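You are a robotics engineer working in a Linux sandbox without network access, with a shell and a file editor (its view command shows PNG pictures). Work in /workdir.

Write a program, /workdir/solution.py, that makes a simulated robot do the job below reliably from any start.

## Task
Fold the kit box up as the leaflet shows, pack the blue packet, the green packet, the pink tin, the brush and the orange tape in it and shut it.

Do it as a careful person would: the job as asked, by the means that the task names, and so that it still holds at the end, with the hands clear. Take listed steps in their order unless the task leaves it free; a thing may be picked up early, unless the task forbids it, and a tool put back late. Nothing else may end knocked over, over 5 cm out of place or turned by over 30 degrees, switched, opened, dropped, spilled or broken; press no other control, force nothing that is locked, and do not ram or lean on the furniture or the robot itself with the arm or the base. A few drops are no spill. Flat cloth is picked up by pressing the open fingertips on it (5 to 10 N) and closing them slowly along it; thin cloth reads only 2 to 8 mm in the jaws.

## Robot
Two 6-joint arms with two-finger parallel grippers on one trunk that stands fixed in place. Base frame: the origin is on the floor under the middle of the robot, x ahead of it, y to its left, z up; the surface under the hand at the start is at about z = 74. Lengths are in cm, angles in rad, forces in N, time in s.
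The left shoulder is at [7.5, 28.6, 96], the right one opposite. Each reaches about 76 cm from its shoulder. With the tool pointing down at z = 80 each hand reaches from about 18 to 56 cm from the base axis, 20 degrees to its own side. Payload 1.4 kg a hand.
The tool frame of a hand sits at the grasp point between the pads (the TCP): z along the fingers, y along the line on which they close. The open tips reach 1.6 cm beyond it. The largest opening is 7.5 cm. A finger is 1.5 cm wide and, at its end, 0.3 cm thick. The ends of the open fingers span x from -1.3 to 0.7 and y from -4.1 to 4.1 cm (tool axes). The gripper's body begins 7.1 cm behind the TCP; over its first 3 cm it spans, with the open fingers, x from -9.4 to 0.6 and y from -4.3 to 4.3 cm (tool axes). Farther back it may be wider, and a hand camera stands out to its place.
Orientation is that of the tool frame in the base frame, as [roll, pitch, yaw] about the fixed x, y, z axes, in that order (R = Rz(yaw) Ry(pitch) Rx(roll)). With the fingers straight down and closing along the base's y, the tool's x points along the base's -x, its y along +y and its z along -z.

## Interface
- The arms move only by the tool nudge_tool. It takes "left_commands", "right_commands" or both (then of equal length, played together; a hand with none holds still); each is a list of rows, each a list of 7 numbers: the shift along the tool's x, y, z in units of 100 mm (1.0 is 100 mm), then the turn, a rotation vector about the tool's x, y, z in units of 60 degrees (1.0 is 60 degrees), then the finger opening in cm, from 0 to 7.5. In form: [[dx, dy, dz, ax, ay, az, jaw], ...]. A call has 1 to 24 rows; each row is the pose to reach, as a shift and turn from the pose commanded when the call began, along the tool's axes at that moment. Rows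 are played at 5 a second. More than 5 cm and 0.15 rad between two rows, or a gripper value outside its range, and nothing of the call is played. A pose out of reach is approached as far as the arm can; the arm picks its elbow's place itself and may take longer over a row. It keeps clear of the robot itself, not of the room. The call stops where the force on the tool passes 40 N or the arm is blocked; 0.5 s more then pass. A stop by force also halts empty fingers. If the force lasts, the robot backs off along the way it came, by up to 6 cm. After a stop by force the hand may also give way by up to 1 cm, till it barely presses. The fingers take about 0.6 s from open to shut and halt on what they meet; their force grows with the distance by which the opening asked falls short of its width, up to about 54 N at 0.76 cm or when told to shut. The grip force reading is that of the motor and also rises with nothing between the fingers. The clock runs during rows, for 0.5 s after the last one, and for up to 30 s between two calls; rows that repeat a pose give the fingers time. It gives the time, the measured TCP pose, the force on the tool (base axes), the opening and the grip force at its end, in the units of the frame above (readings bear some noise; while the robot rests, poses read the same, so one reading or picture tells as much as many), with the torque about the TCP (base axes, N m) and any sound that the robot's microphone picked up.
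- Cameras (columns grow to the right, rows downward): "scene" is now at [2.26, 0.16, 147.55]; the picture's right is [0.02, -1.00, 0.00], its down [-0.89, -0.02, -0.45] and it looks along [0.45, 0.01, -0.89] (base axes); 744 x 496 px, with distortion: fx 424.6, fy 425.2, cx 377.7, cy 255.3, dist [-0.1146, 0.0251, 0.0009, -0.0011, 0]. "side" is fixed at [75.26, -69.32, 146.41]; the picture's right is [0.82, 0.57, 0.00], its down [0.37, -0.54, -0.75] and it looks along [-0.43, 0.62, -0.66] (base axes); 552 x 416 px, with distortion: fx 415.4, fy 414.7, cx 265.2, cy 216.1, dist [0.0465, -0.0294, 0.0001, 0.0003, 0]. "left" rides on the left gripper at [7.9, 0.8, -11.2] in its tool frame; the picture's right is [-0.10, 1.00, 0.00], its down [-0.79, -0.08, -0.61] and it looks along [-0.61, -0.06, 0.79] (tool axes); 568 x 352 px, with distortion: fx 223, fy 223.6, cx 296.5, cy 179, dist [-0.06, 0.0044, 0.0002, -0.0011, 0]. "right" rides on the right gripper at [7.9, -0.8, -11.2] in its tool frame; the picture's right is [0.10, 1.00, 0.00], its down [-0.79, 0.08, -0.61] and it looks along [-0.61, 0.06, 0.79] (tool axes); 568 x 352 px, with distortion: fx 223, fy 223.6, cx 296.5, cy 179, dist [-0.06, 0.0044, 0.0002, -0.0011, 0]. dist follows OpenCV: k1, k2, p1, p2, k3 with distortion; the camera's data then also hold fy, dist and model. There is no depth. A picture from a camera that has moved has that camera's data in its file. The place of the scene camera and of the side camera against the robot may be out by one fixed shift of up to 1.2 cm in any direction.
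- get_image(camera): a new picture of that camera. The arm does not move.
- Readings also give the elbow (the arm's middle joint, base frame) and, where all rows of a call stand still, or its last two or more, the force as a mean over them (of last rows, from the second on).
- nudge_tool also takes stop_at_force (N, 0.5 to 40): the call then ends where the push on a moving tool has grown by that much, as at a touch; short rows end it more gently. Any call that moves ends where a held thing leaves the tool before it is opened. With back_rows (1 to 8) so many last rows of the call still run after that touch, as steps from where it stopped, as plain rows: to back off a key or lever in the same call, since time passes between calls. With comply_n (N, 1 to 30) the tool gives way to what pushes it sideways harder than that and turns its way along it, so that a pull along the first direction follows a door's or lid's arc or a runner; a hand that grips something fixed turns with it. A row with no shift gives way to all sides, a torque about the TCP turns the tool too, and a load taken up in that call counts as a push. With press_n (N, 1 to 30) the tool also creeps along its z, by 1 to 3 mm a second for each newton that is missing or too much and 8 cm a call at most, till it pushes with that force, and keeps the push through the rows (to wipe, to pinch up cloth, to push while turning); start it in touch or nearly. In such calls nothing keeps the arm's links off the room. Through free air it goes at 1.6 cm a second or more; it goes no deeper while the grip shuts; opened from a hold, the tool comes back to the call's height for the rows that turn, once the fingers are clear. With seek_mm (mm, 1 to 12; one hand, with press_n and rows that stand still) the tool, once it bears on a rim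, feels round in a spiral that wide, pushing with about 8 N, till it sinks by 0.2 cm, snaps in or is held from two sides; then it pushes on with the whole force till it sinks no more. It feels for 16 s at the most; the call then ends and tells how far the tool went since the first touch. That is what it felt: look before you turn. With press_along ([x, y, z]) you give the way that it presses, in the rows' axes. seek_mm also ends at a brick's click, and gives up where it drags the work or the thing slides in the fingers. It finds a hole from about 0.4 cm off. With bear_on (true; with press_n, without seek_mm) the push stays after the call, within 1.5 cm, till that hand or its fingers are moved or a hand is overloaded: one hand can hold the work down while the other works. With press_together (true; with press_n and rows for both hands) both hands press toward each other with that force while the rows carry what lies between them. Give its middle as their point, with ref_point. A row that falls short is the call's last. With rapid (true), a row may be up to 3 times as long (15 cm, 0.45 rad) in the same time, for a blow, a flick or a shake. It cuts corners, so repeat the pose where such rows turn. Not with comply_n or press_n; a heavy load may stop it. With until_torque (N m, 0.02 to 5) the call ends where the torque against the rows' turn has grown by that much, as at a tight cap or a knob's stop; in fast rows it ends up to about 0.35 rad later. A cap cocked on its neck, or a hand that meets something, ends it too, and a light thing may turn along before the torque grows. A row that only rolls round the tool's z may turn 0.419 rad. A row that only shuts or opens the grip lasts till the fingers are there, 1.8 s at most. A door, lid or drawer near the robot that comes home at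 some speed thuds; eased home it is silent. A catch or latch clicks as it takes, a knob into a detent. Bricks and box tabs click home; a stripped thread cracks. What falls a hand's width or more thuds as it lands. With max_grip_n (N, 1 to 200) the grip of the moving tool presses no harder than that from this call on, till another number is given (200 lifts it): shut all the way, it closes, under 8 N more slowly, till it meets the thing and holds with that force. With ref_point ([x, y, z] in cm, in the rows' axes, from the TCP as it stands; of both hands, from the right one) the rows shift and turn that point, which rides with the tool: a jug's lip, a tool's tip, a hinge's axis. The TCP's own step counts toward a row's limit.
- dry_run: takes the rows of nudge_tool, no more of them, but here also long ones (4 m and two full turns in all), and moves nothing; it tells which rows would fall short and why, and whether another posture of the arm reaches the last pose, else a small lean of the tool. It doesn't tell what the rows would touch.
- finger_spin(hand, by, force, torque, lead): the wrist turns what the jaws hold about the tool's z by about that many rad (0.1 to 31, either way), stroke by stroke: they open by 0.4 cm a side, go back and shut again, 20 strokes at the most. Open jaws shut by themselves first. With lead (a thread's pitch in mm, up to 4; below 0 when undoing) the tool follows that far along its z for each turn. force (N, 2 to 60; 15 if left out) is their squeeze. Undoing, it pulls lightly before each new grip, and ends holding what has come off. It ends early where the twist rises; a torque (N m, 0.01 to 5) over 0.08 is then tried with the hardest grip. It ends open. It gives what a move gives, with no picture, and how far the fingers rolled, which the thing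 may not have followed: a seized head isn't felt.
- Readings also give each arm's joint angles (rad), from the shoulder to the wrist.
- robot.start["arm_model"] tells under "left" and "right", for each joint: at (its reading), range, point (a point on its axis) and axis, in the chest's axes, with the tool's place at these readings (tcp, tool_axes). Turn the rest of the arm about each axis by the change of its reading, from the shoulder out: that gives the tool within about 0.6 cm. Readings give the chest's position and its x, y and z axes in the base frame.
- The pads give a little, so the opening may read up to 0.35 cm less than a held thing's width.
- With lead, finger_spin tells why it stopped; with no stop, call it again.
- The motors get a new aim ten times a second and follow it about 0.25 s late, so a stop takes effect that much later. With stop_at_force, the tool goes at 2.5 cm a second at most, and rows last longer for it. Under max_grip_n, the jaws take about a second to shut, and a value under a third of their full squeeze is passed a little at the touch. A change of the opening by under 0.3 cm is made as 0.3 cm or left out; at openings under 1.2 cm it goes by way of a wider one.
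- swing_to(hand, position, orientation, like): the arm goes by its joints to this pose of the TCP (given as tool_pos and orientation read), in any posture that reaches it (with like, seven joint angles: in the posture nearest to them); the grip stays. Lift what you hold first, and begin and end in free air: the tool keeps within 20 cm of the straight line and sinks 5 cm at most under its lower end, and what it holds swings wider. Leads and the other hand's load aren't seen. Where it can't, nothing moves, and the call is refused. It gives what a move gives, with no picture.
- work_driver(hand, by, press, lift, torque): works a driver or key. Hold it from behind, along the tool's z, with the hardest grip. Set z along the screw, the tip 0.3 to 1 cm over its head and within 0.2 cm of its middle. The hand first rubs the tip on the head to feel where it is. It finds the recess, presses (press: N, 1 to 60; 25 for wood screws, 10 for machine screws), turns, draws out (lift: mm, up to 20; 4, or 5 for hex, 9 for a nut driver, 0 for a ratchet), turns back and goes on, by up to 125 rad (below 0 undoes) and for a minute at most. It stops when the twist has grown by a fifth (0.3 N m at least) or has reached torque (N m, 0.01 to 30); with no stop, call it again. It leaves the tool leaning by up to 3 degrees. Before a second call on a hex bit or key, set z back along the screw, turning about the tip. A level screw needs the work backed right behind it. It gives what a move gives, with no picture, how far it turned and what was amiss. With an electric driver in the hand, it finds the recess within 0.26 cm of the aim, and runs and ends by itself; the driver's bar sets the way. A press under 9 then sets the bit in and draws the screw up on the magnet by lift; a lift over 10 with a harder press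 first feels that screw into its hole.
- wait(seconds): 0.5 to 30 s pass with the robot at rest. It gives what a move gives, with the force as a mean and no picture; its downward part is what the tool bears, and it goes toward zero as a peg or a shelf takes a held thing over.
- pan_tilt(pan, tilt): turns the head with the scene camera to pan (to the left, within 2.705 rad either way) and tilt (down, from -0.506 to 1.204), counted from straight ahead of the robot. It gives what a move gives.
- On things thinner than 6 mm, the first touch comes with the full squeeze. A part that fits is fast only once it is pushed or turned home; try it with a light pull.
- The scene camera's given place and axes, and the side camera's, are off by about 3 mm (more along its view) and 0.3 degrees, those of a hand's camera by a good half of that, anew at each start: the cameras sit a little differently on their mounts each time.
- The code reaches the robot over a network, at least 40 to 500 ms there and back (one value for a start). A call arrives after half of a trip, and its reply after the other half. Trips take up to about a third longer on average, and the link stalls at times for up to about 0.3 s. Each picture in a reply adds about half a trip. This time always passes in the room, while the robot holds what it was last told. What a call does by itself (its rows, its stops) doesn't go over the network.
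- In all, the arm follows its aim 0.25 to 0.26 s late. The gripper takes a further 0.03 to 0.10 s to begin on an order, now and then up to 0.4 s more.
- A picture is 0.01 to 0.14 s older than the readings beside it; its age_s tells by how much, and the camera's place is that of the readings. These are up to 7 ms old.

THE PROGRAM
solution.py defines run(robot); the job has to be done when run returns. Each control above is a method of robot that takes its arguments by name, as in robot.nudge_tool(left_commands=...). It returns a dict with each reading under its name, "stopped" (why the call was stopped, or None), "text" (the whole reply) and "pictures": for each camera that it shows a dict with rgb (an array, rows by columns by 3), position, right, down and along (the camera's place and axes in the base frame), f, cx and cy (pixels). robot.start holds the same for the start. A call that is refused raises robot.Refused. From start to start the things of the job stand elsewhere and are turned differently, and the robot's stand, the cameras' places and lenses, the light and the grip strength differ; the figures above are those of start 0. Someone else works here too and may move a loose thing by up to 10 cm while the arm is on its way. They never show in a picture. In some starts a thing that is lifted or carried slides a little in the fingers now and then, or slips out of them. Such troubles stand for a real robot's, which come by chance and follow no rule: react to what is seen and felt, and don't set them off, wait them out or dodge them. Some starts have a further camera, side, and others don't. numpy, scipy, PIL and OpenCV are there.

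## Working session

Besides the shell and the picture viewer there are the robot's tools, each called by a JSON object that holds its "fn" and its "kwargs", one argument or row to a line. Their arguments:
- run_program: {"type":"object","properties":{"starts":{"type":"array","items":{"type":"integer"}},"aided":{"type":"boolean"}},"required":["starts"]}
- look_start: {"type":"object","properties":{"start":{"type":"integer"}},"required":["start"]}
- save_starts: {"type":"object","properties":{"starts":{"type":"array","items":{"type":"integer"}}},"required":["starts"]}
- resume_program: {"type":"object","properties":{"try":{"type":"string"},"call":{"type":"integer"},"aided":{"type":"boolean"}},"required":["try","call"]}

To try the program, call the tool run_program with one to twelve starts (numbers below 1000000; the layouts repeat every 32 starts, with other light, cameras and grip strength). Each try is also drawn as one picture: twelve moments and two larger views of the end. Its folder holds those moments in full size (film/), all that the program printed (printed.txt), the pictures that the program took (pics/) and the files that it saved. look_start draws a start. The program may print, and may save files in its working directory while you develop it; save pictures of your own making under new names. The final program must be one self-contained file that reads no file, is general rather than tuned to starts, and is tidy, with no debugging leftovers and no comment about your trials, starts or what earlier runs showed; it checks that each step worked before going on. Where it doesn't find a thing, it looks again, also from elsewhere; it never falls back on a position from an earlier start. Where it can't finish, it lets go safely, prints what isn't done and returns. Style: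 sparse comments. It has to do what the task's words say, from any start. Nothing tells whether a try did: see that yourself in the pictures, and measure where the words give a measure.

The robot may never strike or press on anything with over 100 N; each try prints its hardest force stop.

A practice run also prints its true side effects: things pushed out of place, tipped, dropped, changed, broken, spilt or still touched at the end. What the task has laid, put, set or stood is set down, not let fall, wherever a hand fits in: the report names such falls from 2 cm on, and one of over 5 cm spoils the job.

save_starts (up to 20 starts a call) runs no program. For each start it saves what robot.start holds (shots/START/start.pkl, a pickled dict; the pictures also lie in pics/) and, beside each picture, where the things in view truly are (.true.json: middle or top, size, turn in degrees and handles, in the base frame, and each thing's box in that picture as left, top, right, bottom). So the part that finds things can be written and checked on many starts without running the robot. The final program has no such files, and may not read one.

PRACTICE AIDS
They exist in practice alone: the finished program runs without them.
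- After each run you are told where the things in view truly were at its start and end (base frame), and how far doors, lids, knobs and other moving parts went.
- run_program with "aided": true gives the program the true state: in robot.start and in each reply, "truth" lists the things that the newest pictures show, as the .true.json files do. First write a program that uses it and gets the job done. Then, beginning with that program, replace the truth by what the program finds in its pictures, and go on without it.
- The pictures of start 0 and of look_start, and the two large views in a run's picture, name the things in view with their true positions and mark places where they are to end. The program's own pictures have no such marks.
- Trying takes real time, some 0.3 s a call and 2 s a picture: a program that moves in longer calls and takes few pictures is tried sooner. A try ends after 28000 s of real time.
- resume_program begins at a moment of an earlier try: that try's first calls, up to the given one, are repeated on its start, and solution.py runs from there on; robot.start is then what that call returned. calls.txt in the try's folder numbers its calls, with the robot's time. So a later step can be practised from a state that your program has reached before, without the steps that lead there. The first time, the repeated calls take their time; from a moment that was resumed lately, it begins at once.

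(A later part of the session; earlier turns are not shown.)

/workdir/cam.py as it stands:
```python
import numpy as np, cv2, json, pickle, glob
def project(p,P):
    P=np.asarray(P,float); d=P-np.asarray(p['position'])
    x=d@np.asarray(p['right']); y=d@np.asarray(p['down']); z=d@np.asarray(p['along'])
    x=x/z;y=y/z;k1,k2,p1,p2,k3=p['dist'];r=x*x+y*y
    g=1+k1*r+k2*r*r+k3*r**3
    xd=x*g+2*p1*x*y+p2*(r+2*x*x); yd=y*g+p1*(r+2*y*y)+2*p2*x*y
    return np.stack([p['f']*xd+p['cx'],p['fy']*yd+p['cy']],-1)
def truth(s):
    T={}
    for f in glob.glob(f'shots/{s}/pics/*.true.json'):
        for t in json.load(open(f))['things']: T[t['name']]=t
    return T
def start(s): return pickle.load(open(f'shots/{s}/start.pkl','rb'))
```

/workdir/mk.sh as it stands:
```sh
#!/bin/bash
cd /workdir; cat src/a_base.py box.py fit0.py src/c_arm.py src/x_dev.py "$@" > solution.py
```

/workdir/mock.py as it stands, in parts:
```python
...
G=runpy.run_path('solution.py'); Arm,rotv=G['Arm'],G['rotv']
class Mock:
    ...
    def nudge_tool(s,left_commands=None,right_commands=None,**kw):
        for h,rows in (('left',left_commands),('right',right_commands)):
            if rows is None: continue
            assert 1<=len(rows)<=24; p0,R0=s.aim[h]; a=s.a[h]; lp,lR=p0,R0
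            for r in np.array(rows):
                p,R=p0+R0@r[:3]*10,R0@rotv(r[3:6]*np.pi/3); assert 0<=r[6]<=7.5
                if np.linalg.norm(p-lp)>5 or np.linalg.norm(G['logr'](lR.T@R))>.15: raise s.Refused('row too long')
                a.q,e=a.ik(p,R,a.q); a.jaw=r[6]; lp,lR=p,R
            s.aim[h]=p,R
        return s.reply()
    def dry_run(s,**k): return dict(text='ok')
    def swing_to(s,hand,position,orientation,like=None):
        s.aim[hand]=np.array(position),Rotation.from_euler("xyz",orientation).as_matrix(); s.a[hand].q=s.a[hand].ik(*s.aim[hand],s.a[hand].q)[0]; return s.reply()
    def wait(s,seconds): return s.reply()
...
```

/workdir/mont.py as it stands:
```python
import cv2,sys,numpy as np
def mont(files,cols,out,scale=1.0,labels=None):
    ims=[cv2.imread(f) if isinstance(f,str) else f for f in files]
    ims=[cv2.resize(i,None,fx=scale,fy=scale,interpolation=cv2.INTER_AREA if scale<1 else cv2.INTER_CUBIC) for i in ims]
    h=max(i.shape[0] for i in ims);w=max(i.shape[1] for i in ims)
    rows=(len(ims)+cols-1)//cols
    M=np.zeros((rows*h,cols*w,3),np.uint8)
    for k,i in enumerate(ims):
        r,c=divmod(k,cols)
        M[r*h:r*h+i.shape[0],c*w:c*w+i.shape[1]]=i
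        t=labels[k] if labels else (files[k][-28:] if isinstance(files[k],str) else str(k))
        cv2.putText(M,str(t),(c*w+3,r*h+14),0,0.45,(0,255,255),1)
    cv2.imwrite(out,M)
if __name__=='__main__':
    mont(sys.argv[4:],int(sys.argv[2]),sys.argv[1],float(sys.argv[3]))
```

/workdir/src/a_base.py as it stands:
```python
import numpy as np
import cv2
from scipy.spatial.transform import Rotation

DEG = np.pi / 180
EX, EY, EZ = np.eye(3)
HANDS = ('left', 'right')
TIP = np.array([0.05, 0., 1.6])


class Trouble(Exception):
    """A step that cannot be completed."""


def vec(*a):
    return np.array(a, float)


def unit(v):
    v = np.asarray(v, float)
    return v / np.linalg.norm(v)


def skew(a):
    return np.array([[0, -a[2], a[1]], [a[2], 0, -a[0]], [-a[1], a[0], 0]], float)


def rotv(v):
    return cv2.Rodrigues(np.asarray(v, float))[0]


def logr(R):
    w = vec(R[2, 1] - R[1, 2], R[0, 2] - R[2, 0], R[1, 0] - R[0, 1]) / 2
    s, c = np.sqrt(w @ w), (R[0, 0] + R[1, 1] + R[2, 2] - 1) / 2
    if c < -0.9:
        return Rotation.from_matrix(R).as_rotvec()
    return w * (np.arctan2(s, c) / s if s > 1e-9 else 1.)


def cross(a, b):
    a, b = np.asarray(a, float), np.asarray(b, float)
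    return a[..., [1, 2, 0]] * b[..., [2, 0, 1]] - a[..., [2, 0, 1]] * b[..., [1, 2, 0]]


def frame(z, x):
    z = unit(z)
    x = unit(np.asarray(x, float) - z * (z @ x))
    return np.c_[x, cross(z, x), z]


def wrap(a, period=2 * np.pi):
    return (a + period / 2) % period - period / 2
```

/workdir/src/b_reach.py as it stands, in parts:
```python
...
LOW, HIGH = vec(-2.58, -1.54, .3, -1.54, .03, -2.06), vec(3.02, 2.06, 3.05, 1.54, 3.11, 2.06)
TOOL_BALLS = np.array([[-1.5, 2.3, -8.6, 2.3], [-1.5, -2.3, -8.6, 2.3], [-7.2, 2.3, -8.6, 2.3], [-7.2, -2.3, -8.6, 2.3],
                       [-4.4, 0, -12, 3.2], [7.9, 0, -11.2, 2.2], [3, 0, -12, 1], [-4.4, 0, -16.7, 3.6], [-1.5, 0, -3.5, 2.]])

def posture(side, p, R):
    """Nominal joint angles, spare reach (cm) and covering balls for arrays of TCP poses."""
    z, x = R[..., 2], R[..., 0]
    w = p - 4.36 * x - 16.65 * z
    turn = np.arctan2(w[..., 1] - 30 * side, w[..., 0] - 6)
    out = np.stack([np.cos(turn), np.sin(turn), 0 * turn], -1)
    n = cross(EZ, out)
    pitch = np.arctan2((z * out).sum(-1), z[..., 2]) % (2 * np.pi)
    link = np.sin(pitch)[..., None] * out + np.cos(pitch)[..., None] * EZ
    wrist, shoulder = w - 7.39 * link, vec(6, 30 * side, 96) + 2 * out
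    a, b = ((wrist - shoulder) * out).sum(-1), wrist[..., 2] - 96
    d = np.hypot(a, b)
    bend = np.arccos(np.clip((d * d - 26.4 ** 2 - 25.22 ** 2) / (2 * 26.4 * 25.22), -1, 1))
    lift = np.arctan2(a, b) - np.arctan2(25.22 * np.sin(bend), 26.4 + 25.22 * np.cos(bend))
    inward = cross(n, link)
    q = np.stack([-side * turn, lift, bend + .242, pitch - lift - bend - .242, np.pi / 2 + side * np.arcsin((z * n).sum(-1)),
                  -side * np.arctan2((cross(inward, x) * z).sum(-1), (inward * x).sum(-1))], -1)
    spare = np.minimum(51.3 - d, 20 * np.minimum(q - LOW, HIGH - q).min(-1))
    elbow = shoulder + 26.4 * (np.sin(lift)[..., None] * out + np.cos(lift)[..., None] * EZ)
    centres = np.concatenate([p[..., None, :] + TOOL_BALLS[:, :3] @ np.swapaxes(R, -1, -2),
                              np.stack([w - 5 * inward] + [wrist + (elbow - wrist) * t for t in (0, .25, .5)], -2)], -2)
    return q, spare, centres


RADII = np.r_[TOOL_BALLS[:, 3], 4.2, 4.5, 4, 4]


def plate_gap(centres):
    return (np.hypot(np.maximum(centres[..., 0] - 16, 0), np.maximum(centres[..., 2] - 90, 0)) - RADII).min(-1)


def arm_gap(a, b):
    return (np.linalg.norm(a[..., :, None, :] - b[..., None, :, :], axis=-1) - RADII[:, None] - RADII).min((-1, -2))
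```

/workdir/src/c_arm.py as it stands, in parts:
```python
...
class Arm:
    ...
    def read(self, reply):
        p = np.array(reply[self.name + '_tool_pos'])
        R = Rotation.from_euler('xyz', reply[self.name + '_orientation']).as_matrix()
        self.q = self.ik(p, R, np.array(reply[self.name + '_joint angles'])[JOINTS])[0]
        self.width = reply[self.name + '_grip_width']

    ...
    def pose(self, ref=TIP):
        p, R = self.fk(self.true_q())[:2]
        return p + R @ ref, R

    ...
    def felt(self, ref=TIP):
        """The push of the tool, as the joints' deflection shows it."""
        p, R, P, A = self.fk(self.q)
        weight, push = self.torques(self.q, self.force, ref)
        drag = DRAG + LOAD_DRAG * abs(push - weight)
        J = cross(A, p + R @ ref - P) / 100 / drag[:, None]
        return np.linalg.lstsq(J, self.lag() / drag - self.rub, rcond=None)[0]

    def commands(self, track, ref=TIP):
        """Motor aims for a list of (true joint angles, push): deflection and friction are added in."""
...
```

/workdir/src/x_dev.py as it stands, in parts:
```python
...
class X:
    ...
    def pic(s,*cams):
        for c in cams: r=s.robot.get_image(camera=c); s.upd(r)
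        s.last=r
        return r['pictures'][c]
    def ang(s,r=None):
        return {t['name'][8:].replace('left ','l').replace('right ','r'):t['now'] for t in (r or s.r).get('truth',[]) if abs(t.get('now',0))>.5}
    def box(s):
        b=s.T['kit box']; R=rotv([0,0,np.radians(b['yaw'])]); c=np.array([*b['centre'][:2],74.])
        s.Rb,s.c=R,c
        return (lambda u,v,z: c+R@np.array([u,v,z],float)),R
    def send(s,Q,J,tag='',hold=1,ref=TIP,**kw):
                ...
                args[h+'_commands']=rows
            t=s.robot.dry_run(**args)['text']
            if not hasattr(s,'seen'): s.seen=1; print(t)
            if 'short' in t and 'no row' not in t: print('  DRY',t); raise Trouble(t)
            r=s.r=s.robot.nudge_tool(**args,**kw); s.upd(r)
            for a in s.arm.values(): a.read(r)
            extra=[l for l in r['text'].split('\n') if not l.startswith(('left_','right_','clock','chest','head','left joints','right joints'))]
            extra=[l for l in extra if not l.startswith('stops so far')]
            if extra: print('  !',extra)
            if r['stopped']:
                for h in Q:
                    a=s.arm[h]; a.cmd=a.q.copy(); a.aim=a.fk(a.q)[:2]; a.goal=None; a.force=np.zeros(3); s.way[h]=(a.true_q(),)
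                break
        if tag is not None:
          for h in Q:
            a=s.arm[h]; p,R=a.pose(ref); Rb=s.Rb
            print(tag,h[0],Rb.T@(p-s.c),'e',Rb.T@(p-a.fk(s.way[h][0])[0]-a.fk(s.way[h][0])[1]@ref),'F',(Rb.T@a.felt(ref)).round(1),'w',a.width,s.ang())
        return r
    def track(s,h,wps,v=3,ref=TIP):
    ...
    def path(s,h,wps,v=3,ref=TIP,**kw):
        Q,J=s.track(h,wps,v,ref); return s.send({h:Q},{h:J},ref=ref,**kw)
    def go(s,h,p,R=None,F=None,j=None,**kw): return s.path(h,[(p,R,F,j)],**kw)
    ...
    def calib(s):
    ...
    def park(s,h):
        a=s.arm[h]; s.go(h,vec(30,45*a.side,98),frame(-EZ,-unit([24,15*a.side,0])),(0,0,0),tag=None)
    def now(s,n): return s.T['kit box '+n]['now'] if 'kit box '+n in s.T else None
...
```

```bash
cd /workdir; cat >> src/b_reach.py <<'E'


def strained(p, R, force, ref=TIP):
    """Roughly the pose to command so that the point ref of a tool at (p, R) pushes with force; and the wrist's twist."""
    lever = R @ (ref + vec(4.36, 0, 19.5))
    twist = cross(lever, force) / 900
    return p + cross(twist, lever) + .2 * np.asarray(force), Rotation.from_rotvec(twist).as_matrix() @ R, np.linalg.norm(twist, axis=-1)


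def leanings(limit, step=10 * DEG, rolls=24):
    """Tool orientations that point down within limit."""
    n = int(limit / step + 1e-6)
    tilts = np.array([(a, b, 0) for a in range(-n, n + 1) for b in range(-n, n + 1) if np.hypot(a, b) <= n + .3]) * step
    spins = np.array([rotv(EZ * 2 * np.pi * k / rolls) @ frame(-EZ, -EX) for k in range(rolls)])
    return (Rotation.from_rotvec(tilts).as_matrix()[:, None] @ spins).reshape(-1, 3, 3)
E
cat >> src/x_dev.py <<'E'
    def balls(s,h,wps,ref):
        C=[];R=None;p=None
        for w in wps:
            p=p if w[0] is None else w[0]; R=R if w[1] is None else w[1]; pc,Rc,tw=strained(p-R@ref,R,np.array(w[2],float),ref)
            for pp,RR in ((pc,Rc),(p-R@ref,R)):
                q,sp,c=posture(s.arm[h].side,pp,RR); C.append(c)
                if sp<.7 or plate_gap(c)<.5 or tw>.2: print('  plan short',h,sp.round(1),plate_gap(c).round(1),tw.round(2),q)
        return np.array(C)
    def holder(s,h,pt,F,others,floor=76):
        R=leanings(50*DEG); p=pt-R@TIP; pc,Rc,tw=strained(p,R,np.array(F,float)); side=s.arm[h].side
        q,sp,c=posture(side,p,R); _,sp2,c2=posture(side,pc,Rc); sp3=posture(side,p+6*EZ,R)[1]
        M=np.c_[sp,sp2,sp3,plate_gap(c2),(.17-tw)*60,(c[:,:8,2]-RADII[:8]).min(1)-floor]
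        ok=np.where(M.min(1)>.3)[0]; g=np.minimum(arm_gap(c2[ok,None],others),arm_gap(c[ok,None],others)).min(1)-1.5
        M=np.c_[M[ok],g]; i=np.argmin(np.exp(-M).sum(1)); R=R[ok[i]]; print('holder',M[i].round(1),s.Rb.T@R[:,2],s.Rb.T@R[:,0]); return R
E
sed -i 's#src/c_arm.py#src/b_reach.py src/c_arm.py#' mk.sh
python3 - <<'E'
s=open('mock.py').read()
s=s.replace("""            s.aim[h]=p,R
""","""            s.aim[h]=p,R
        P={h:G['posture'](a.side,*s.aim[h]) for h,a in s.a.items()}; g=G['arm_gap'](P['left'][2],P['right'][2]); pg=min(G['plate_gap'](v[2]) for v in P.values())
        if g<1.4 or pg<.4: print('gap short',s.n,round(g,1),round(pg,1))
""")
open('mock.py','w').write(s)
E
cat > e16.py <<'E'
def run(robot):
    x=X(robot); x.calib(); x.park('left'); h='right'; a=x.arm[h]
    B,Rb=x.box(); D=lambda *a:Rb@vec(*a); V=-2; S=-1
    J=3; ref=vec(-.6,J/2,1.6); z0=0
    def ori(lean,rock,yaw):
        return Rb@rotv(EZ*yaw*DEG)@rotv(EY*S*lean*DEG)@rotv(EX*rock*DEG)@frame(-EZ,-EY)
    def arc(A,N,f,R=None,L=5.05):
        c,s=np.cos(A*DEG),np.sin(A*DEG); return B(S*(10.15+L*c),V,z0+L*s),R,D(-S*(N*c+f*s),0,f*c-N*s)
    O=x.balls(h,[arc(0,6,0,ori(8,-3,-7)),arc(8,6,3,ori(8,35,-7)),arc(10,5.5,3.5,ori(20,35,3)),arc(60,.5,4.5)],ref)
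    pl=B(-2,V,.3); RL=x.holder('left',pl,D(3*S,0,-15),O)
    x.go('left',pl+6*EZ,RL,j=0,tag=None); x.path('left',[(pl+.7*EZ,),(pl,),(None,None,(0,0,-15))],v=1)
    x.go(h,B(S*17,V-14,10),ori(8,-3,-7),j=J,tag=None,ref=ref)
    x.go(h,B(S*16,V,4),tag=None,ref=ref)
    x.path(h,[(B(S*16,V,1),),(B(S*16,V,0.2),),(None,None,D(0,0,-2))],v=.5,ref=ref,tag='land')
    z0=(Rb.T@(a.pose(ref)[0]-x.c))[2]
    def two(w,v=.5,tag='',**k):
        Q,Jw=x.track(h,w,v,ref); F=a.force*[-.5,-.5,0]+[0,0,-15]; b=x.arm['left']; F0=b.force
        QL=b.commands([(x.way['left'][0],F0+(F-F0)*(i+1)/len(Q)) for i in range(len(Q))])
        r=x.send({h:Q,'left':QL},{h:Jw,'left':[0]},ref=ref,tag=None,**k); p=Rb.T@(a.pose(ref)[0]-x.c); F=Rb.T@a.felt(ref)
        A=(x.now('left side') or 0)*DEG; t=x.T['kit box']
        print(tag,p,'F',F.round(1),'f %.1f'%(F[0]*np.sin(A)+F[2]*np.cos(A)),x.ang(),t['centre'],t['yaw'])
        if r['stopped']: raise Trouble
    two([(B(S*15.2,V,z0),None,D(-S*3,0,-2.5)),(None,None,D(-S*6,0,-1))],v=.25,tag='push')
    for A,rock in ((2,8),(4,16),(6,26),(8,35)): two([arc(A,6,.35*A,ori(8,rock,-7))],tag=f'cam{A}')
    two([arc(10,5.5,3.5,ori(20,35,3))],tag='unyaw'); x.pic(h)
    for A in (15,20,30,45,60): two([arc(A,4.5*np.cos(A*DEG)**3,4.5)],tag=f'A{A}')
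    two([arc(A,0,0) for A in (50,40,30,20,10)],tag='back'); x.pic(h)
E
./mk.sh e16.py; python3 mock.py 11 | grep -i "short\|error\|calls\|holder"
```

```text
holder [ 1.9  1.9  1.3 21.8  0.6  1.2  0.4] [-0.3  -0.59 -0.75] [-0.13  0.81 -0.58]
gap short 10 -0.6 16.1
calls 22
```

{"fn": "run_program", "kwargs": {
  "starts": [11],
  "aided": true
}}

```text
start 11: the program crashed; ended at 35 s after 29 calls; force stops 0; side effects: wj kit is still touched; picture: runs/029_start11/film.png
truly, at the start (base frame, cm): kit box middle [49.5, -1.9, 74.1], turned 13.0 degrees; blue packet middle [43.0, -38.9, 74.9], turned -87.0 degrees; kit box inside top [49.4, -1.8, 74.3], turned 13.0 degrees; green packet middle [61.7, -36.9, 74.9], turned 159.0 degrees; pink tin middle [64.7, -28.5, 74.8], turned -102.0 degrees; brush middle [54.5, 52.0, 74.9], turned 142.0 degrees; orange tape middle [69.8, 36.7, 74.9], turned -47.0 degrees; kit box lid flap middle [41.7, 30.9, 74.1], turned to 0.0 degrees (shut 90.0, open 0.0); kit box left lid wing middle [32.7, 18.0, 74.1], turned to 0.0 degrees (shut 90.0, open 0.0); kit box lid middle [44.2, 20.4, 74.1], turned to 0.0 degrees (shut 90.0, open 0.0); kit box right lid wing middle [55.5, 23.4, 74.1], turned to 0.0 degrees (shut 90.0, open 0.0); kit box left front ear middle [39.8, -16.3, 74.1], turned to -0.0 degrees (shut 90.0, open 0.0)
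truly, at the end (base frame, cm): kit box middle [49.4, -1.9, 74.1], turned 13.0 degrees; blue packet middle [43.0, -38.9, 74.9], turned -87.0 degrees; kit box inside top [49.4, -1.8, 74.3], turned 13.0 degrees; green packet middle [61.7, -36.9, 74.9], turned 159.0 degrees; pink tin middle [64.7, -28.5, 74.8], turned -102.0 degrees; brush middle [54.5, 52.0, 74.9], turned 142.0 degrees; orange tape middle [69.8, 36.7, 74.9], turned -47.0 degrees; kit box left side middle [37.1, -4.8, 74.1], turned to 0.0 degrees (shut 90.0, open 0.0); kit box left front ear middle [39.8, -16.3, 74.2], turned to 0.0 degrees (shut 90.0, open 0.0); kit box front wall middle [52.1, -13.3, 74.1], turned to 0.0 degrees (shut 90.0, open 0.0); kit box back wall middle [46.8, 9.5, 74.1], turned to 0.0 degrees (shut 90.0, open 0.0); kit box wall top middle [52.8, -16.1, 74.2], turned to -0.0 degrees (shut 90.0, open 0.0); kit box left back ear middle [34.4, 6.5, 74.1], turned to 0.0 degrees (shut 90.0, open 0.0); kit box right side middle [61.8, 1.0, 74.1], turned to 0.0 degrees (shut 90.0, open 0.0); kit box inner wall middle [53.4, -18.9, 74.2], turned to -0.0 degrees (shut 90.0, open 0.0); kit box right front ear middle [64.5, -10.5, 74.2], turned to 0.0 degrees (shut 90.0, open 0.0)
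truly, parts that move: kit box lid flap turns from 90 (shut) to 0 (open) degrees: 0 at the start, 0 to 0 on the way, 0 at the end; kit box left lid wing turns from 90 (shut) to 0 (open) degrees: 0 at the start, 0 to 0 on the way, 0 at the end; kit box lid turns from 90 (shut) to 0 (open) degrees: 0 at the start, 0 to 0 on the way, 0 at the end; kit box right lid wing turns from 90 (shut) to 0 (open) degrees: 0 at the start, 0 to 0 on the way, 0 at the end; kit box left front ear turns from 90 (shut) to 0 (open) degrees: -0 at the start, -0 to -0 on the way, 0 at the end; kit box left side turns from 90 (shut) to 0 (open) degrees: 0 at the start, 0 to 0 on the way, 0 at the end; kit box back wall turns from 90 (shut) to 0 (open) degrees: -0 at the start, -0 to -0 on the way, 0 at the end; kit box left back ear turns from 90 (shut) to 0 (open) degrees: 0 at the start, 0 to 0 on the way, 0 at the end
every row is in reach
cal left 4 [-1.05  0.86 -1.4   1.44 -1.11  1.34] [ 0.02  0.15 -0.06] 0.07
cal right 4 [-0.3  -1.79  1.36 -1.53 -0.95  1.83] [ 0.23  0.08 -0.07] 0.05
holder [ 1.9  1.9  1.3 21.8  0.6  1.2  0.4] [-0.3  -0.59 -0.75] [-0.13  0.81 -0.58]
 l [-2.24 -2.2   0.29] e [-0.24 -0.2  -0.01] F [  0.6   0.7 -13.4] w 0.0 {}
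land r [-16.12  -1.96   0.42] e [-0.12  0.04  0.22] F [ 0.4 -0.4 -4.1] w 2.99 {}
  DRY left hand would fall short: row 5 (row 5: the arm would meet the other arm; short by 0.5 cm and 0.017 rad; another posture of the arm reaches the last pose)
right hand would fall short: row 5 (row 5: the arm would meet the other arm; short by 1.2 cm and 0.052 rad; no clear posture reaches the last pose from here; it does with the tool turned by [0.035, -0.262, 0.0] rad about the base axes)
Traceback (most recent call last):
  File "solution.py", line 435, in run
    two([(B(S*15.2,V,z0),None,D(-S*3,0,-2.5)),(None,None,D(-S*6,0,-1))],v=.25,tag='push')
    ~~~^^^^^^^^^^^^^^^^^^^^^^^^^^^^^^^^^^^^^^^^^^^^^^^^^^^^^^^^^^^^^^^^^^^^^^^^^^^^^^^^^^
  File "solution.py", line 431, in two
    r=x.send({h:Q,'left':QL},{h:Jw,'left':[0]},ref=ref,tag=None,**k); p=Rb.T@(a.pose(ref)[0]-x.c); F=Rb.T@a.felt(ref)
  File "solution.py", line 342, in send
    if 'short' in t and 'no row' not in t: print('  DRY',t); raise Trouble(t)
                                                             ^^^^^^^^^^^^^^^^
<run_path>.Trouble: left hand would fall short: row 5 (row 5: the arm would meet the other arm; short by 0.5 cm and 0.017 rad; another posture of the arm reaches the last pose)
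right hand would fall short: row 5 (row 5: the arm would meet the other arm; short by 1.2 cm and 0.052 rad; no clear posture reaches the last pose from here; it does with the tool turned by [0.035, -0.262, 0.0] rad about the base axes)
```

```bash
cd /workdir; tail -3 runs/029_start11/calls.txt | cut -c1-300; python3 - <<'E'
import re
s=open('mock.py').read()
s=s.replace("        if g<1.4","        if os.environ.get('GAP'):\n            d=np.linalg.norm(P['left'][2][:,None]-P['right'][2],axis=2)-G['RADII'][:,None]-G['RADII']; print(s.n,round(g,1),np.unravel_index(d.argmin(),d.shape))\n        if g<1.4")
open('mock.py','w').write(s)
E
GAP=1 python3 mock.py 11 | grep "int64" | tail -12 | head -5; python3 -c "
import cv2
im=cv2.imread('runs/029_start11/film.png'); cv2.imwrite('v/a.png',im[600:])"
```

```text
27 32.0 s dry_run
28 35.0 s nudge_tool
29 35.0 s dry_run
10 -0.6 (np.int64(11), np.int64(9))
11 2.0 (np.int64(3), np.int64(8))
12 2.4 (np.int64(3), np.int64(8))
13 3.0 (np.int64(3), np.int64(8))
14 3.4 (np.int64(3), np.int64(8))
```

View /workdir/v/a.png

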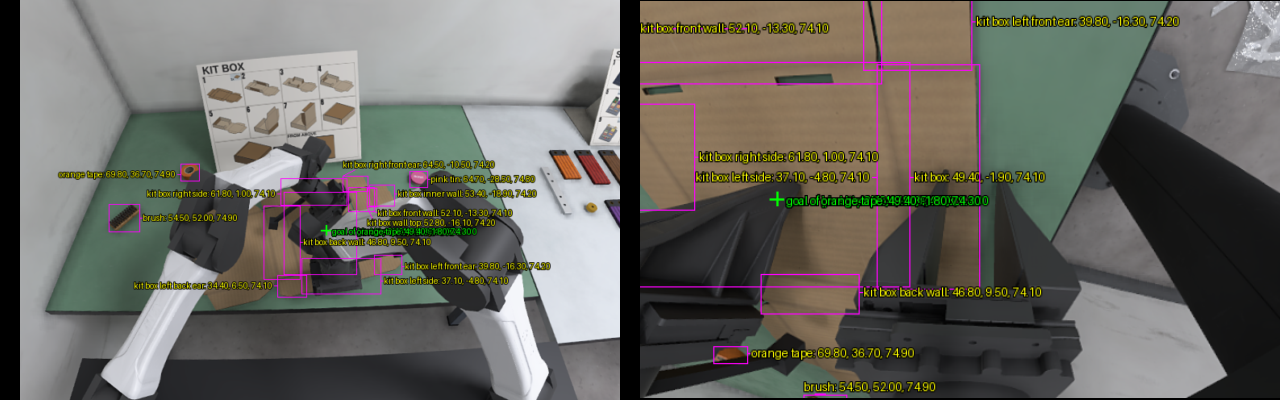

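```bash
cd /workdir; python3 - <<'E'
s=open('src/b_reach.py').read()
i=s.index("TOOL_BALLS"); j=s.index("def posture")
s=s[:i]+"""# x, y, z, radius, share of the jaw's opening in y
BALLS = np.array([[-4.4, 0, -12, 3.2, 0], [7.9, 0, -11.2, 2.2, 0], [3, 0, -12, 1, 0], [-4.4, 0, -16.7, 3.6, 0]] +
                 [[x, y * s, z, r, k * s] for s in (1, -1) for x, y, z, r, k in
                  ((-1.2, 2.6, -8.6, 2.5, 0), (-7.6, 2.6, -8.6, 2.5, 0), (-1.3, .8, -2.8, 1.9, .5), (-1.2, 1.3, -5.8, 2, .5), (-5.2, 1.3, -5.8, 2, .5))])
RADII = np.r_[BALLS[:, 3], 4.2, 4.5, 4, 4]


"""+s[j:]
s=s.replace("def posture(side, p, R):","def posture(side, p, R, jaw=0.):").replace("TOOL_BALLS[:, :3] @","(BALLS[:, :3] + jaw * BALLS[:, 4:] * EY) @")
s=s.replace("RADII = np.r_[TOOL_BALLS[:, 3], 4.2, 4.5, 4, 4]\n\n\n","")
open('src/b_reach.py','w').write(s)
s=open('src/x_dev.py').read()
s=s.replace("def balls(s,h,wps,ref):","def balls(s,h,wps,ref,jaw=0):").replace("posture(s.arm[h].side,pp,RR)","posture(s.arm[h].side,pp,RR,jaw)").replace("(c[:,:8,2]-RADII[:8]).min(1)-floor","(c[:,:,2]-RADII).min(1)-floor").replace("floor=76","floor=74.6")
open('src/x_dev.py','w').write(s)
s=open('mock.py').read()
s=s.replace("*s.aim[h]) for h,a in s.a.items()}; g=","*s.aim[h],a.jaw) for h,a in s.a.items()}; g=")
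open('mock.py','w').write(s)
E
GAP=1 python3 mock.py 11 | grep "int64" | tail -12 | head -2;  sed -i 's/arc(60,.5,4.5)\],ref)/arc(60,.5,4.5)],ref,J)/; s/V=-2; S/V=-4.5; S/; s/pl=B(-2,V,.3)/pl=B(-1.5,V+4.5,.3)/' e16.py; ./mk.sh e16.py;  python3 mock.py 11 | grep -i "short\|error\|calls\|holder"
```

```text
holder [ 3.   3.2  2.3 21.8  2.3  1.6  1.2] [-0.11 -0.49 -0.87] [-0.75  0.62 -0.25]
calls 22Traceback (most recent call last):
  File "/workdir/mock.py", line 48, in <module>
    G['run'](m); print('calls',m.n)
    ~~~~~~~~^^^
  File "solution.py", line 414, in run
    x=X(robot); x.calib(); x.park('left'); h='right'; a=x.arm[h]
                ~~~~~~~^^
  File "solution.py", line 380, in calib
    s.both(W,tag=None)
    ~~~~~~^^^^^^^^^^^^
  File "solution.py", line 372, in both
    t={h:s.track(h,W[h],v) for h in W}; return s.send({h:t[h][0] for h in t},{h:t[h][1] for h in t},**kw)
                                               ~~~~~~^^^^^^^^^^^^^^^^^^^^^^^^^^^^^^^^^^^^^^^^^^^^^^^^^^^^
  File "solution.py", line 343, in send
    r=s.r=s.robot.nudge_tool(**args,**kw); s.upd(r)
          ~~~~~~~~~~~~~~~~~~^^^^^^^^^^^^^
  File "/workdir/mock.py", line 27, in nudge_tool
    P={h:G['posture'](a.side,*s.aim[h],a.jaw) for h,a in s.a.items()}; g=G['arm_gap'](P['left'][2],P['right'][2]); pg=min(G['plate_gap'](v[2]) for v in P.values())
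         ~~~~~~~~~~~~^^^^^^^^^^^^^^^^^^^^^^^^
TypeError: posture() takes 3 positional arguments but 4 were given
```

{"fn": "run_program", "kwargs": {
  "starts": [11],
  "aided": true
}}

```text
start 11: the program ran to its end; ended at 56 s after 54 calls; force stops 0; side effects: wj kit is still touched; picture: runs/030_start11/film.png
truly, at the start (base frame, cm): kit box middle [49.5, -1.9, 74.1], turned 13.0 degrees; blue packet middle [43.0, -38.9, 74.9], turned -87.0 degrees; kit box inside top [49.4, -1.8, 74.3], turned 13.0 degrees; green packet middle [61.7, -36.9, 74.9], turned 159.0 degrees; pink tin middle [64.7, -28.5, 74.8], turned -102.0 degrees; brush middle [54.5, 52.0, 74.9], turned 142.0 degrees; orange tape middle [69.8, 36.7, 74.9], turned -47.0 degrees; kit box lid flap middle [41.7, 30.9, 74.1], turned to 0.0 degrees (shut 90.0, open 0.0); kit box left lid wing middle [32.7, 18.0, 74.1], turned to 0.0 degrees (shut 90.0, open 0.0); kit box lid middle [44.2, 20.4, 74.1], turned to 0.0 degrees (shut 90.0, open 0.0); kit box right lid wing middle [55.5, 23.4, 74.1], turned to 0.0 degrees (shut 90.0, open 0.0); kit box left front ear middle [39.8, -16.3, 74.1], turned to -0.0 degrees (shut 90.0, open 0.0)
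truly, at the end (base frame, cm): kit box middle [49.4, -1.9, 74.1], turned 13.0 degrees; blue packet middle [43.0, -38.9, 74.9], turned -87.0 degrees; kit box inside top [49.4, -1.8, 74.3], turned 13.0 degrees; green packet middle [61.7, -36.9, 74.9], turned 159.0 degrees; pink tin middle [64.7, -28.5, 74.8], turned -102.0 degrees; brush middle [54.5, 52.0, 74.9], turned 142.0 degrees; orange tape middle [69.8, 36.7, 74.9], turned -47.0 degrees; kit box left front ear middle [39.8, -16.3, 74.2], turned to 0.0 degrees (shut 90.0, open 0.0); kit box left side middle [37.1, -4.8, 74.2], turned to 1.3 degrees (shut 90.0, open 0.0); kit box back wall middle [46.8, 9.5, 74.1], turned to 0.0 degrees (shut 90.0, open 0.0); kit box front wall middle [52.1, -13.3, 74.1], turned to 0.0 degrees (shut 90.0, open 0.0); kit box right side middle [61.8, 1.0, 74.1], turned to 0.0 degrees (shut 90.0, open 0.0); kit box wall top middle [52.8, -16.1, 74.2], turned to -0.0 degrees (shut 90.0, open 0.0); kit box left back ear middle [34.4, 6.5, 74.2], turned to 0.0 degrees (shut 90.0, open 0.0); kit box inner wall middle [53.4, -18.9, 74.2], turned to -0.0 degrees (shut 90.0, open 0.0); kit box right back ear middle [59.1, 12.4, 74.1], turned to 0.0 degrees (shut 90.0, open 0.0)
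truly, parts that move: kit box lid flap turns from 90 (shut) to 0 (open) degrees: 0 at the start, 0 to 0 on the way, 0 at the end; kit box left lid wing turns from 90 (shut) to 0 (open) degrees: 0 at the start, 0 to 0 on the way, 0 at the end; kit box lid turns from 90 (shut) to 0 (open) degrees: 0 at the start, 0 to 0 on the way, 0 at the end; kit box right lid wing turns from 90 (shut) to 0 (open) degrees: 0 at the start, 0 to 0 on the way, 0 at the end; kit box left front ear turns from 90 (shut) to 0 (open) degrees: -0 at the start, -0 to -0 on the way, 0 at the end; kit box left side turns from 90 (shut) to 0 (open) degrees: 0 at the start, 0 to 5.1 on the way, 1.3 at the end; kit box back wall turns from 90 (shut) to 0 (open) degrees: -0 at the start, -0 to -0 on the way, 0 at the end; kit box left back ear turns from 90 (shut) to 0 (open) degrees: 0 at the start, 0 to 0 on the way, 0 at the end
every row is in reach
cal left 4 [-1.06  0.86 -1.41  1.43 -1.1   1.34] [ 0.03  0.13 -0.05] 0.07
cal right 4 [-0.31 -1.78  1.36 -1.55 -0.98  1.82] [ 0.24  0.08 -0.07] 0.04
holder [ 3.   3.2  2.3 21.8  2.3  1.6  1.2] [-0.11 -0.49 -0.87] [-0.75  0.62 -0.25]
 l [-1.82 -0.05  0.12] e [-0.32 -0.05 -0.18] F [  0.7   0.6 -13.4] w 0.0 {}
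land r [-16.11  -4.4    0.39] e [-0.11  0.1   0.19] F [ 0.6 -0.5 -4.4] w 2.99 {}
  ! ['left hand out of reach, approached as far as the arm can: row 6 (row 6: the arm would meet the other arm; short by 0.5 cm and 0.017 rad)', 'right hand out of reach, approached as far as the arm can: row 6 (row 6: the arm would meet the other arm; short by 1.3 cm and 0.052 rad)']
push [-15.11  -4.55   0.36] F [ 5.7  0.1 -0.5] f -0.5 {} [49.5, -1.9, 74.1] 13.0
cam2 [-15.17  -4.61   0.49] F [5.6 0.1 1.7] f 2.0 {'lside': 2.8} [49.5, -1.9, 74.1] 13.0
cam4 [-15.17  -4.59   0.65] F [6.  0.1 0.9] f 1.4 {'lside': 5.1} [49.5, -1.9, 74.1] 13.0
cam6 [-9.96 -4.33  3.36] F [ 1.1  0.7 -1.2] f -1.2 {'lside': 1.3} [49.5, -1.9, 74.1] 13.0
cam8 [-9.85 -4.77  3.69] F [ 1.2  1.4 -1.4] f -1.3 {'lside': 1.3} [49.5, -1.9, 74.1] 13.0
unyaw [-9.84 -4.66  4.57] F [ 2.   1.8 -2.3] f -2.2 {'lside': 1.3} [49.4, -1.9, 74.1] 13.0
A15 [-11.26  -4.72   4.34] F [ 3.8  3.  -4.3] f -4.2 {'lside': 1.3} [49.4, -1.9, 74.1] 13.0
A20 [-11.26  -4.74   4.68] F [ 3.8  2.9 -4.2] f -4.1 {'lside': 1.3} [49.4, -1.9, 74.1] 13.0
A30 [-11.34  -4.78   5.2 ] F [ 3.8  2.8 -4.2] f -4.1 {'lside': 1.3} [49.4, -1.9, 74.1] 13.0
A45 [-11.    -4.79   5.87] F [ 3.5  2.5 -3.8] f -3.7 {'lside': 1.3} [49.4, -1.9, 74.1] 13.0
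A60 [-10.32  -4.88   6.21] F [ 2.8  1.9 -2.3] f -2.2 {'lside': 1.3} [49.4, -1.9, 74.1] 13.0
back [-16.18  -5.     1.13] F [ 2.8  2.8 -4.5] f -4.5 {'lside': 1.3} [49.4, -1.9, 74.1] 13.0
```

```bash
cd /workdir; python3 -c "
from cam import *
print(truth(4)['kit box'])"; sed -i 's/min(1)-1.5$/min(1)-3/' src/x_dev.py
python3 - <<'E'
s=open('src/x_dev.py').read()
s=s.replace("            if extra: print('  !',extra)\n","            if extra: print('  !',extra)\n            if 'out of reach' in r['text']: raise Trouble('short')\n")
open('src/x_dev.py','w').write(s)
E
cat > e18.py <<'E'
def run(robot):
    x=X(robot); x.calib(); x.park('left'); h='right'; a=x.arm[h]
    B,Rb=x.box(); D=lambda *a:Rb@vec(*a); V=-3; S=-1
    J=3; ref=vec(0,J/2,.4); sh=D(-3.5,0,0)
    def ori(lean,rock=25,yaw=0):
        return Rb@rotv(EZ*yaw*DEG)@rotv(EY*S*lean*DEG)@rotv(EX*rock*DEG)@frame(-EZ,-EY)
    def arc(A,N,f,R=None,L=5.05):
        c,s=np.cos(A*DEG),np.sin(A*DEG); return B(S*(10.15+L*c),V,L*s),R,D(-S*(N*c+f*s),0,f*c-N*s)
    O=x.balls(h,[(w[0]+sh,w[1],w[2]) for w in (arc(0,5,0,ori(0)),arc(8,3,5,ori(25)),arc(60,0,6),arc(90,0,6))],ref,J)
    pl=B(-.5,V+2,.3); RL=x.holder('left',pl+sh,D(2*S,0,-16),O)
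    x.go('left',pl+6*EZ,RL,j=0,tag=None); x.path('left',[(pl+.7*EZ,),(pl,),(None,None,(0,0,-5))],v=1)
    x.path('left',[(pl+sh,None,D(-2.5,0,-5)),(None,None,D(0,0,-5)),(None,None,D(-2,0,-16))],v=.7); x.pic('scene'); B,Rb=x.box(); print(x.T['kit box']['centre'])
    x.go(h,B(S*17,V-14,10),ori(0),j=J,tag=None,ref=ref)
    x.path(h,[(B(S*16.2,V,4),),(B(S*16.2,V,0),)],v=2,ref=ref,tag='land')
    def one(w,v=.5,tag='',**k):
        r=x.path(h,w,v,ref,tag=None,**k); p=Rb.T@(a.pose(ref)[0]-x.c); F=Rb.T@a.felt(ref)
        A=(x.now('left side') or 0)*DEG; t=x.T['kit box']
        print(tag,p,'F',F.round(1),'f %.1f'%(F[0]*np.sin(A)+F[2]*np.cos(A)),'N %.1f'%(F[0]*np.cos(A)-F[2]*np.sin(A)),x.now('left side'),t['centre'][0::2])
        if r['stopped']: raise Trouble
    one([arc(0,0,0),arc(0,4,0)],tag='push')
    for A in (3,6,9,12): one([arc(A,4,.25*A)],tag=f'v{A}')
    one([arc(0,0,0)],tag='back'); one([(B(S*16.2,V,0),ori(25)),arc(0,0,0),arc(0,3,0)],tag='lean')
    for A in (5,10,15,20,30,45,60,75): one([arc(A,3*np.cos(A*DEG)**3,min(4.5,.3*A))],tag=f'A{A}')
    for A,f in ((65,3),(55,2),(45,1),(35,0),(20,0)): one([arc(A,0,f)],tag='back')
    for A,f in ((35,0),(45,1),(55,2),(65,3),(75,4)): one([arc(A,0,f)],tag='again')
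    robot.wait(seconds=15)
    one([arc(A,0,0) for A in (60,40,20)],tag='off'); x.pic(h)
E
./mk.sh e18.py;  python3 mock.py 4 | grep -i "short\|error\|calls\|holder"
```

```text
{'name': 'kit box', 'centre': [47.6, -4.0, 74.1], 'size': [20.3, 18.3, 0.3], 'yaw': 2.0, 'tilt': 0, 'foot_top_z': [74.0, 74.3], 'box': [-13, 136, 96, 232]}
holder [ 2.3  2.5  1.6 20.2  1.8  1.7 -0.1] [-0.18 -0.49 -0.85] [-0.5   0.79 -0.35]
  ik short left 0.96 [ 0.56  1.46  0.12  1.4   1.04 -0.44]
  ik short left 0.12 [ 0.56  1.52  0.21  1.25  1.04 -0.44]
gap short 10 -0.6 16.0
gap short 11 0.6 16.4
gap short 12 0.7 16.5
gap short 13 0.9 16.6
gap short 14 1.1 16.8
calls 37
```

{"fn": "run_program", "kwargs": {
  "starts": [4],
  "aided": true
}}

```text
start 4: the program ran to its end; ended at 100 s after 83 calls; force stops 0; side effects: wj kit is still touched; picture: runs/031_start4/film.png
truly, at the start (base frame, cm): kit box middle [47.6, -4.0, 74.1], turned 2.0 degrees; blue packet middle [66.5, -30.0, 74.9], turned -73.0 degrees; kit box inside top [47.6, -3.8, 74.3], turned 2.0 degrees; green packet middle [56.8, -35.4, 74.9], turned 11.0 degrees; pink tin middle [48.4, -46.1, 74.8], turned 81.0 degrees; brush middle [48.3, 37.9, 74.9], turned 5.0 degrees; orange tape middle [63.0, 34.1, 74.9], turned -2.0 degrees; kit box lid flap middle [46.7, 29.7, 74.1], turned to 0.0 degrees (shut 90.0, open 0.0); kit box left lid wing middle [35.3, 18.9, 74.1], turned to 0.0 degrees (shut 90.0, open 0.0); kit box lid middle [47.0, 18.9, 74.1], turned to 0.0 degrees (shut 90.0, open 0.0); kit box left front ear middle [35.3, -16.1, 74.1], turned to -0.0 degrees (shut 90.0, open 0.0); kit box inner wall middle [48.1, -21.5, 74.1], turned to -0.0 degrees (shut 90.0, open 0.0);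 kit box right lid wing middle [58.7, 19.6, 74.1], turned to 0.0 degrees (shut 90.0, open 0.0); kit box wall top middle [48.0, -18.6, 74.1], turned to -0.0 degrees (shut 90.0, open 0.0)
truly, at the end (base frame, cm): kit box middle [45.8, -3.8, 74.1], turned 1.0 degrees; blue packet middle [66.5, -30.0, 74.9], turned -73.0 degrees; kit box inside top [45.8, -3.7, 74.3], turned 1.0 degrees; green packet middle [56.8, -35.4, 74.9], turned 11.0 degrees; pink tin middle [48.4, -46.1, 74.8], turned 81.0 degrees; brush middle [48.3, 37.9, 74.9], turned 5.0 degrees; orange tape middle [63.0, 34.1, 74.9], turned -2.0 degrees; kit box left side middle [33.1, -4.0, 74.1], turned to 0.0 degrees (shut 90.0, open 0.0); kit box left front ear middle [33.2, -15.8, 74.2], turned to 1.0 degrees (shut 90.0, open 0.0); kit box back wall middle [45.6, 7.9, 74.1], turned to 0.0 degrees (shut 90.0, open 0.0); kit box front wall middle [45.9, -15.6, 74.2], turned to 0.1 degrees (shut 90.0, open 0.0); kit box right side middle [58.5, -3.7, 74.2], turned to 0.4 degrees (shut 90.0, open 0.0); kit box wall top middle [46.0, -18.5, 74.2], turned to -0.0 degrees (shut 90.0, open 0.0); kit box left back ear middle [33.0, 7.7, 74.2], turned to 0.4 degrees (shut 90.0, open 0.0); kit box inner wall middle [46.0, -21.3, 74.2], turned to -0.0 degrees (shut 90.0, open 0.0); kit box right back ear middle [58.3, 8.0, 74.2], turned to 0.1 degrees (shut 90.0, open 0.0)
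truly, parts that move: kit box lid flap turns from 90 (shut) to 0 (open) degrees: 0 at the start, 0 to 0 on the way, 0 at the end; kit box left lid wing turns from 90 (shut) to 0 (open) degrees: 0 at the start, 0 to 0 on the way, 0 at the end; kit box lid turns from 90 (shut) to 0 (open) degrees: 0 at the start, 0 to 0 on the way, 0 at the end; kit box left front ear turns from 90 (shut) to 0 (open) degrees: -0 at the start, -0 to 3.3 on the way, 1 at the end; kit box inner wall turns from 90 (shut) to 0 (open) degrees: -0 at the start, -0 to -0 on the way, -0 at the end; kit box right lid wing turns from 90 (shut) to 0 (open) degrees: 0 at the start, 0 to 0 on the way, 0 at the end; kit box wall top turns from 90 (shut) to 0 (open) degrees: -0 at the start, -0 to -0 on the way, -0 at the end; kit box front wall turns from 90 (shut) to 0 (open) degrees: -0 at the start, -0 to 0.1 on the way, 0.1 at the end
 0.66  4.17] [-0.09  0.05  0.03] 0.08
holder [ 2.3  2.5  1.6 20.2  1.8  1.7 -0.1] [-0.18 -0.49 -0.85] [-0.5   0.79 -0.35]
  ik short left 0.96 [ 0.56  1.46  0.12  1.4   1.04 -0.44]
  ik short left 0.12 [ 0.56  1.52  0.21  1.25  1.04 -0.44]
 l [-0.22 -1.52  1.69] e [ 0.33 -0.55  1.4 ] F [-0.4  3.5  3.3] w 0.0 {}
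 l [-2.94 -0.64  1.66] e [1.06 0.36 1.36] F [ -3.6  -1.9 -18.8] w 0.0 {}
[45.8, -3.8, 74.1]
land r [-16.59  -3.09   1.39] e [-0.39 -0.09  1.39] F [ 2.1  3.1 -8.9] w 2.98 {'lside': -4.1, 'lfront ear': 1.4}
push [-16.43  -3.35   1.39] F [  7.2   4.5 -13.8] f -14.5 N 5.8 -5.8 [45.8, 74.2]
v3 [-16.39  -3.31   1.56] F [  7.1   4.  -12. ] f -12.3 N 6.6 -2.4 [45.8, 74.2]
v6 [-12.17  -2.08   2.39] F [ 2.4  2.8 -7.8] f -7.8 N 2.4 0.0 [45.8, 74.1]
v9 [-11.89  -2.07   2.43] F [ 1.7  2.  -5.2] f -5.2 N 1.7 0.0 [45.8, 74.1]
v12 [-11.87  -2.08   2.45] F [ 1.2  1.1 -2.3] f -2.3 N 1.2 0.0 [45.8, 74.1]
back [-12.27  -2.01   1.5 ] F [-2.3  1.3 -5.3] f -5.3 N -2.4 -0.4 [45.8, 74.1]
lean [-13.82  -1.87   1.56] F [ 5.   1.6 -7.1] f -7.2 N 5.0 -0.3 [45.8, 74.1]
A5 [-13.43  -2.36   1.63] F [ 0.7  0.1 -0.1] f -0.1 N 0.7 0.0 [45.8, 74.1]
A10 [-12.89  -2.06   2.66] F [ 1.5  0.6 -1.1] f -1.1 N 1.5 0.0 [45.8, 74.1]
A15 [-12.39  -1.84   3.33] F [ 0.  -0.4  1.7] f 1.7 N 0.0 0.0 [45.8, 74.1]
A20 [-12.14  -1.74   3.79] F [-0.4 -0.8  2.1] f 2.1 N -0.4 0.0 [45.8, 74.1]
A30 [-11.83  -1.92   4.58] F [ 0.5 -0.   0.6] f 0.6 N 0.5 0.0 [45.8, 74.1]
A45 [-11.04  -2.25   5.68] F [0.1 0.1 0.7] f 0.7 N 0.1 0.0 [45.8, 74.1]
A60 [-9.88 -2.35  6.33] F [-1.  -0.5  2.2] f 2.2 N -1.0 0.0 [45.8, 74.1]
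A75 [-8.86 -2.46  6.63] F [-0.4 -0.4  1.5] f 1.5 N -0.4 0.0 [45.8, 74.1]
back [-9.89 -2.02  6.23] F [-0.2 -0.2 -0.2] f -0.2 N -0.2 0.0 [45.8, 74.1]
back [-11.35  -2.29   5.29] F [-0.1  0.1 -0.4] f -0.4 N -0.1 0.0 [45.8, 74.1]
back [-12.87  -2.76   4.18] F [ 0.4  0.7 -1.4] f -1.4 N 0.4 0.0 [45.8, 74.1]
back [-14.16  -3.16   2.93] F [ 0.2  0.7 -1.1] f -1.1 N 0.2 0.0 [45.8, 74.1]
back [-14.8   -3.13   1.75] F [-0.2  0.2  0.1] f 0.1 N -0.2 0.0 [45.8, 74.1]
again [-14.65  -3.31   2.66] F [0.3 0.2 0.3] f 0.3 N 0.3 0.0 [45.8, 74.1]
again [-13.38  -2.92   3.84] F [-0.1 -0.3  1.1] f 1.1 N -0.1 0.0 [45.8, 74.1]
again [-12.09  -2.72   4.78] F [-0.5 -0.6  2. ] f 2.0 N -0.5 0.0 [45.8, 74.1]
again [-10.63  -2.48   5.8 ] F [ 0.4 -0.1  0.3] f 0.3 N 0.4 0.0 [45.8, 74.1]
again [-9.23 -2.46  6.36] F [-0.4 -0.6  1.7] f 1.7 N -0.4 0.0 [45.8, 74.1]
off [-14.72  -2.92   1.81] F [-0.6 -0.3  0.8] f 0.8 N -0.6 0.0 [45.8, 74.1]
```

```bash
cd /workdir; head -4 runs/031_start4/printed.txt; python3 mont.py v/a.png 4 0.6 runs/031_start4/pics/0*_left.png runs/031_start4/film/0[4-5]*.png; ls runs/031_start4/pics | grep left.png
```

```text
every row is in reach
cal left 4 [ 1.84 -3.3   2.66 -3.11  2.63  1.11] [ 0.12 -0.01  0.09] 0.09
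cal right 4 [-0.59  1.01 -1.73  1.87  0.66  4.17] [-0.09  0.05  0.03] 0.08
holder [ 2.3  2.5  1.6 20.2  1.8  1.7 -0.1] [-0.18 -0.49 -0.85] [-0.5   0.79 -0.35]
000_left.png
003_left.png
008_left.png
013_left.png
017_left.png
```

View /workdir/v/a.png

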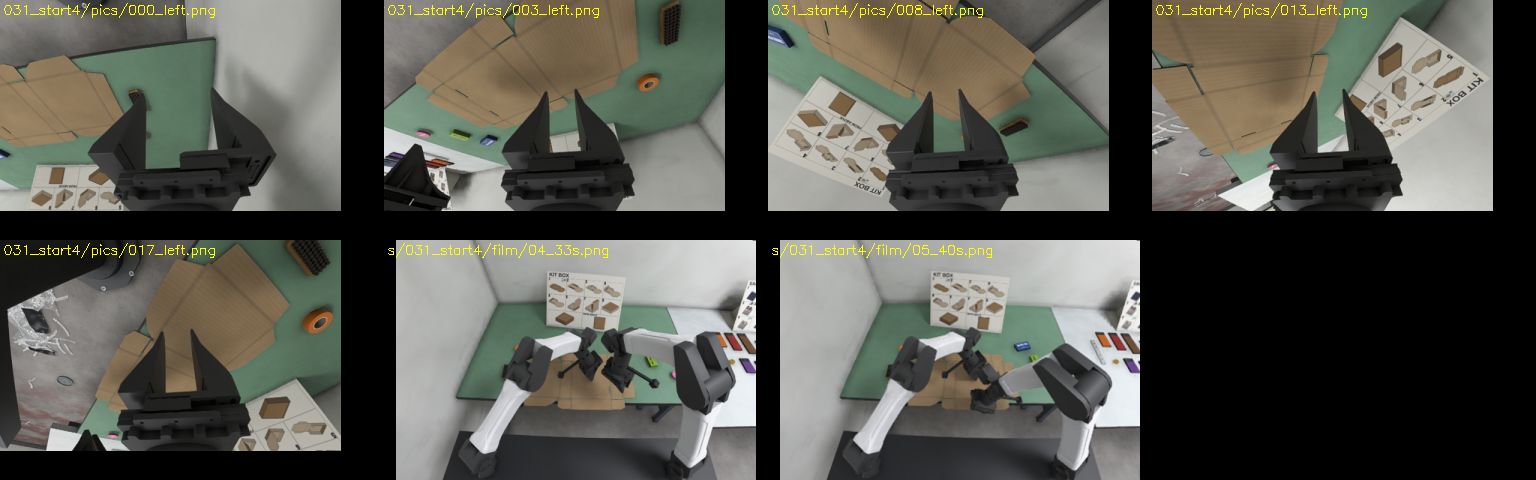

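```bash
cd /workdir; python3 - <<'E'
s=open('e18.py').read()
s=s.replace("V=-3;","V=-5;").replace("J=3; ref=vec(0,J/2,.4); sh=D(-3.5,0,0)","J=4.5; ref=vec(0,J/2,.8); sh=D(-2.5,0,0)").replace("arc(0,5,0,ori(0))","arc(0,3,0,ori(25))").replace("pl=B(-.5,V+2,.3)","pl=B(-3,V+4,.3)").replace("ori(0),j=J","ori(25),j=J").replace("rock=25","rock=20")
i=s.index("    one([arc(0,0,0),arc(0,4,0)]"); j=s.index("    for A in (5,10")
s=s[:i]+"    one([arc(0,0,0),arc(0,3,0)],tag='push')\n"+s[j:]
s=s.replace("D(-2.5,0,-5)),(None","D(-3.2,0,-5)),(None")
open('e18.py','w').write(s)
E
./mk.sh e18.py;  python3 mock.py 4 | grep -i "short\|error\|calls\|holder"
```

```text
holder [ 6.8  6.8  6.1 17.   0.9  1.6 -0.6] [-0.02 -0.5  -0.87] [-0.85  0.46 -0.25]
calls 31
```

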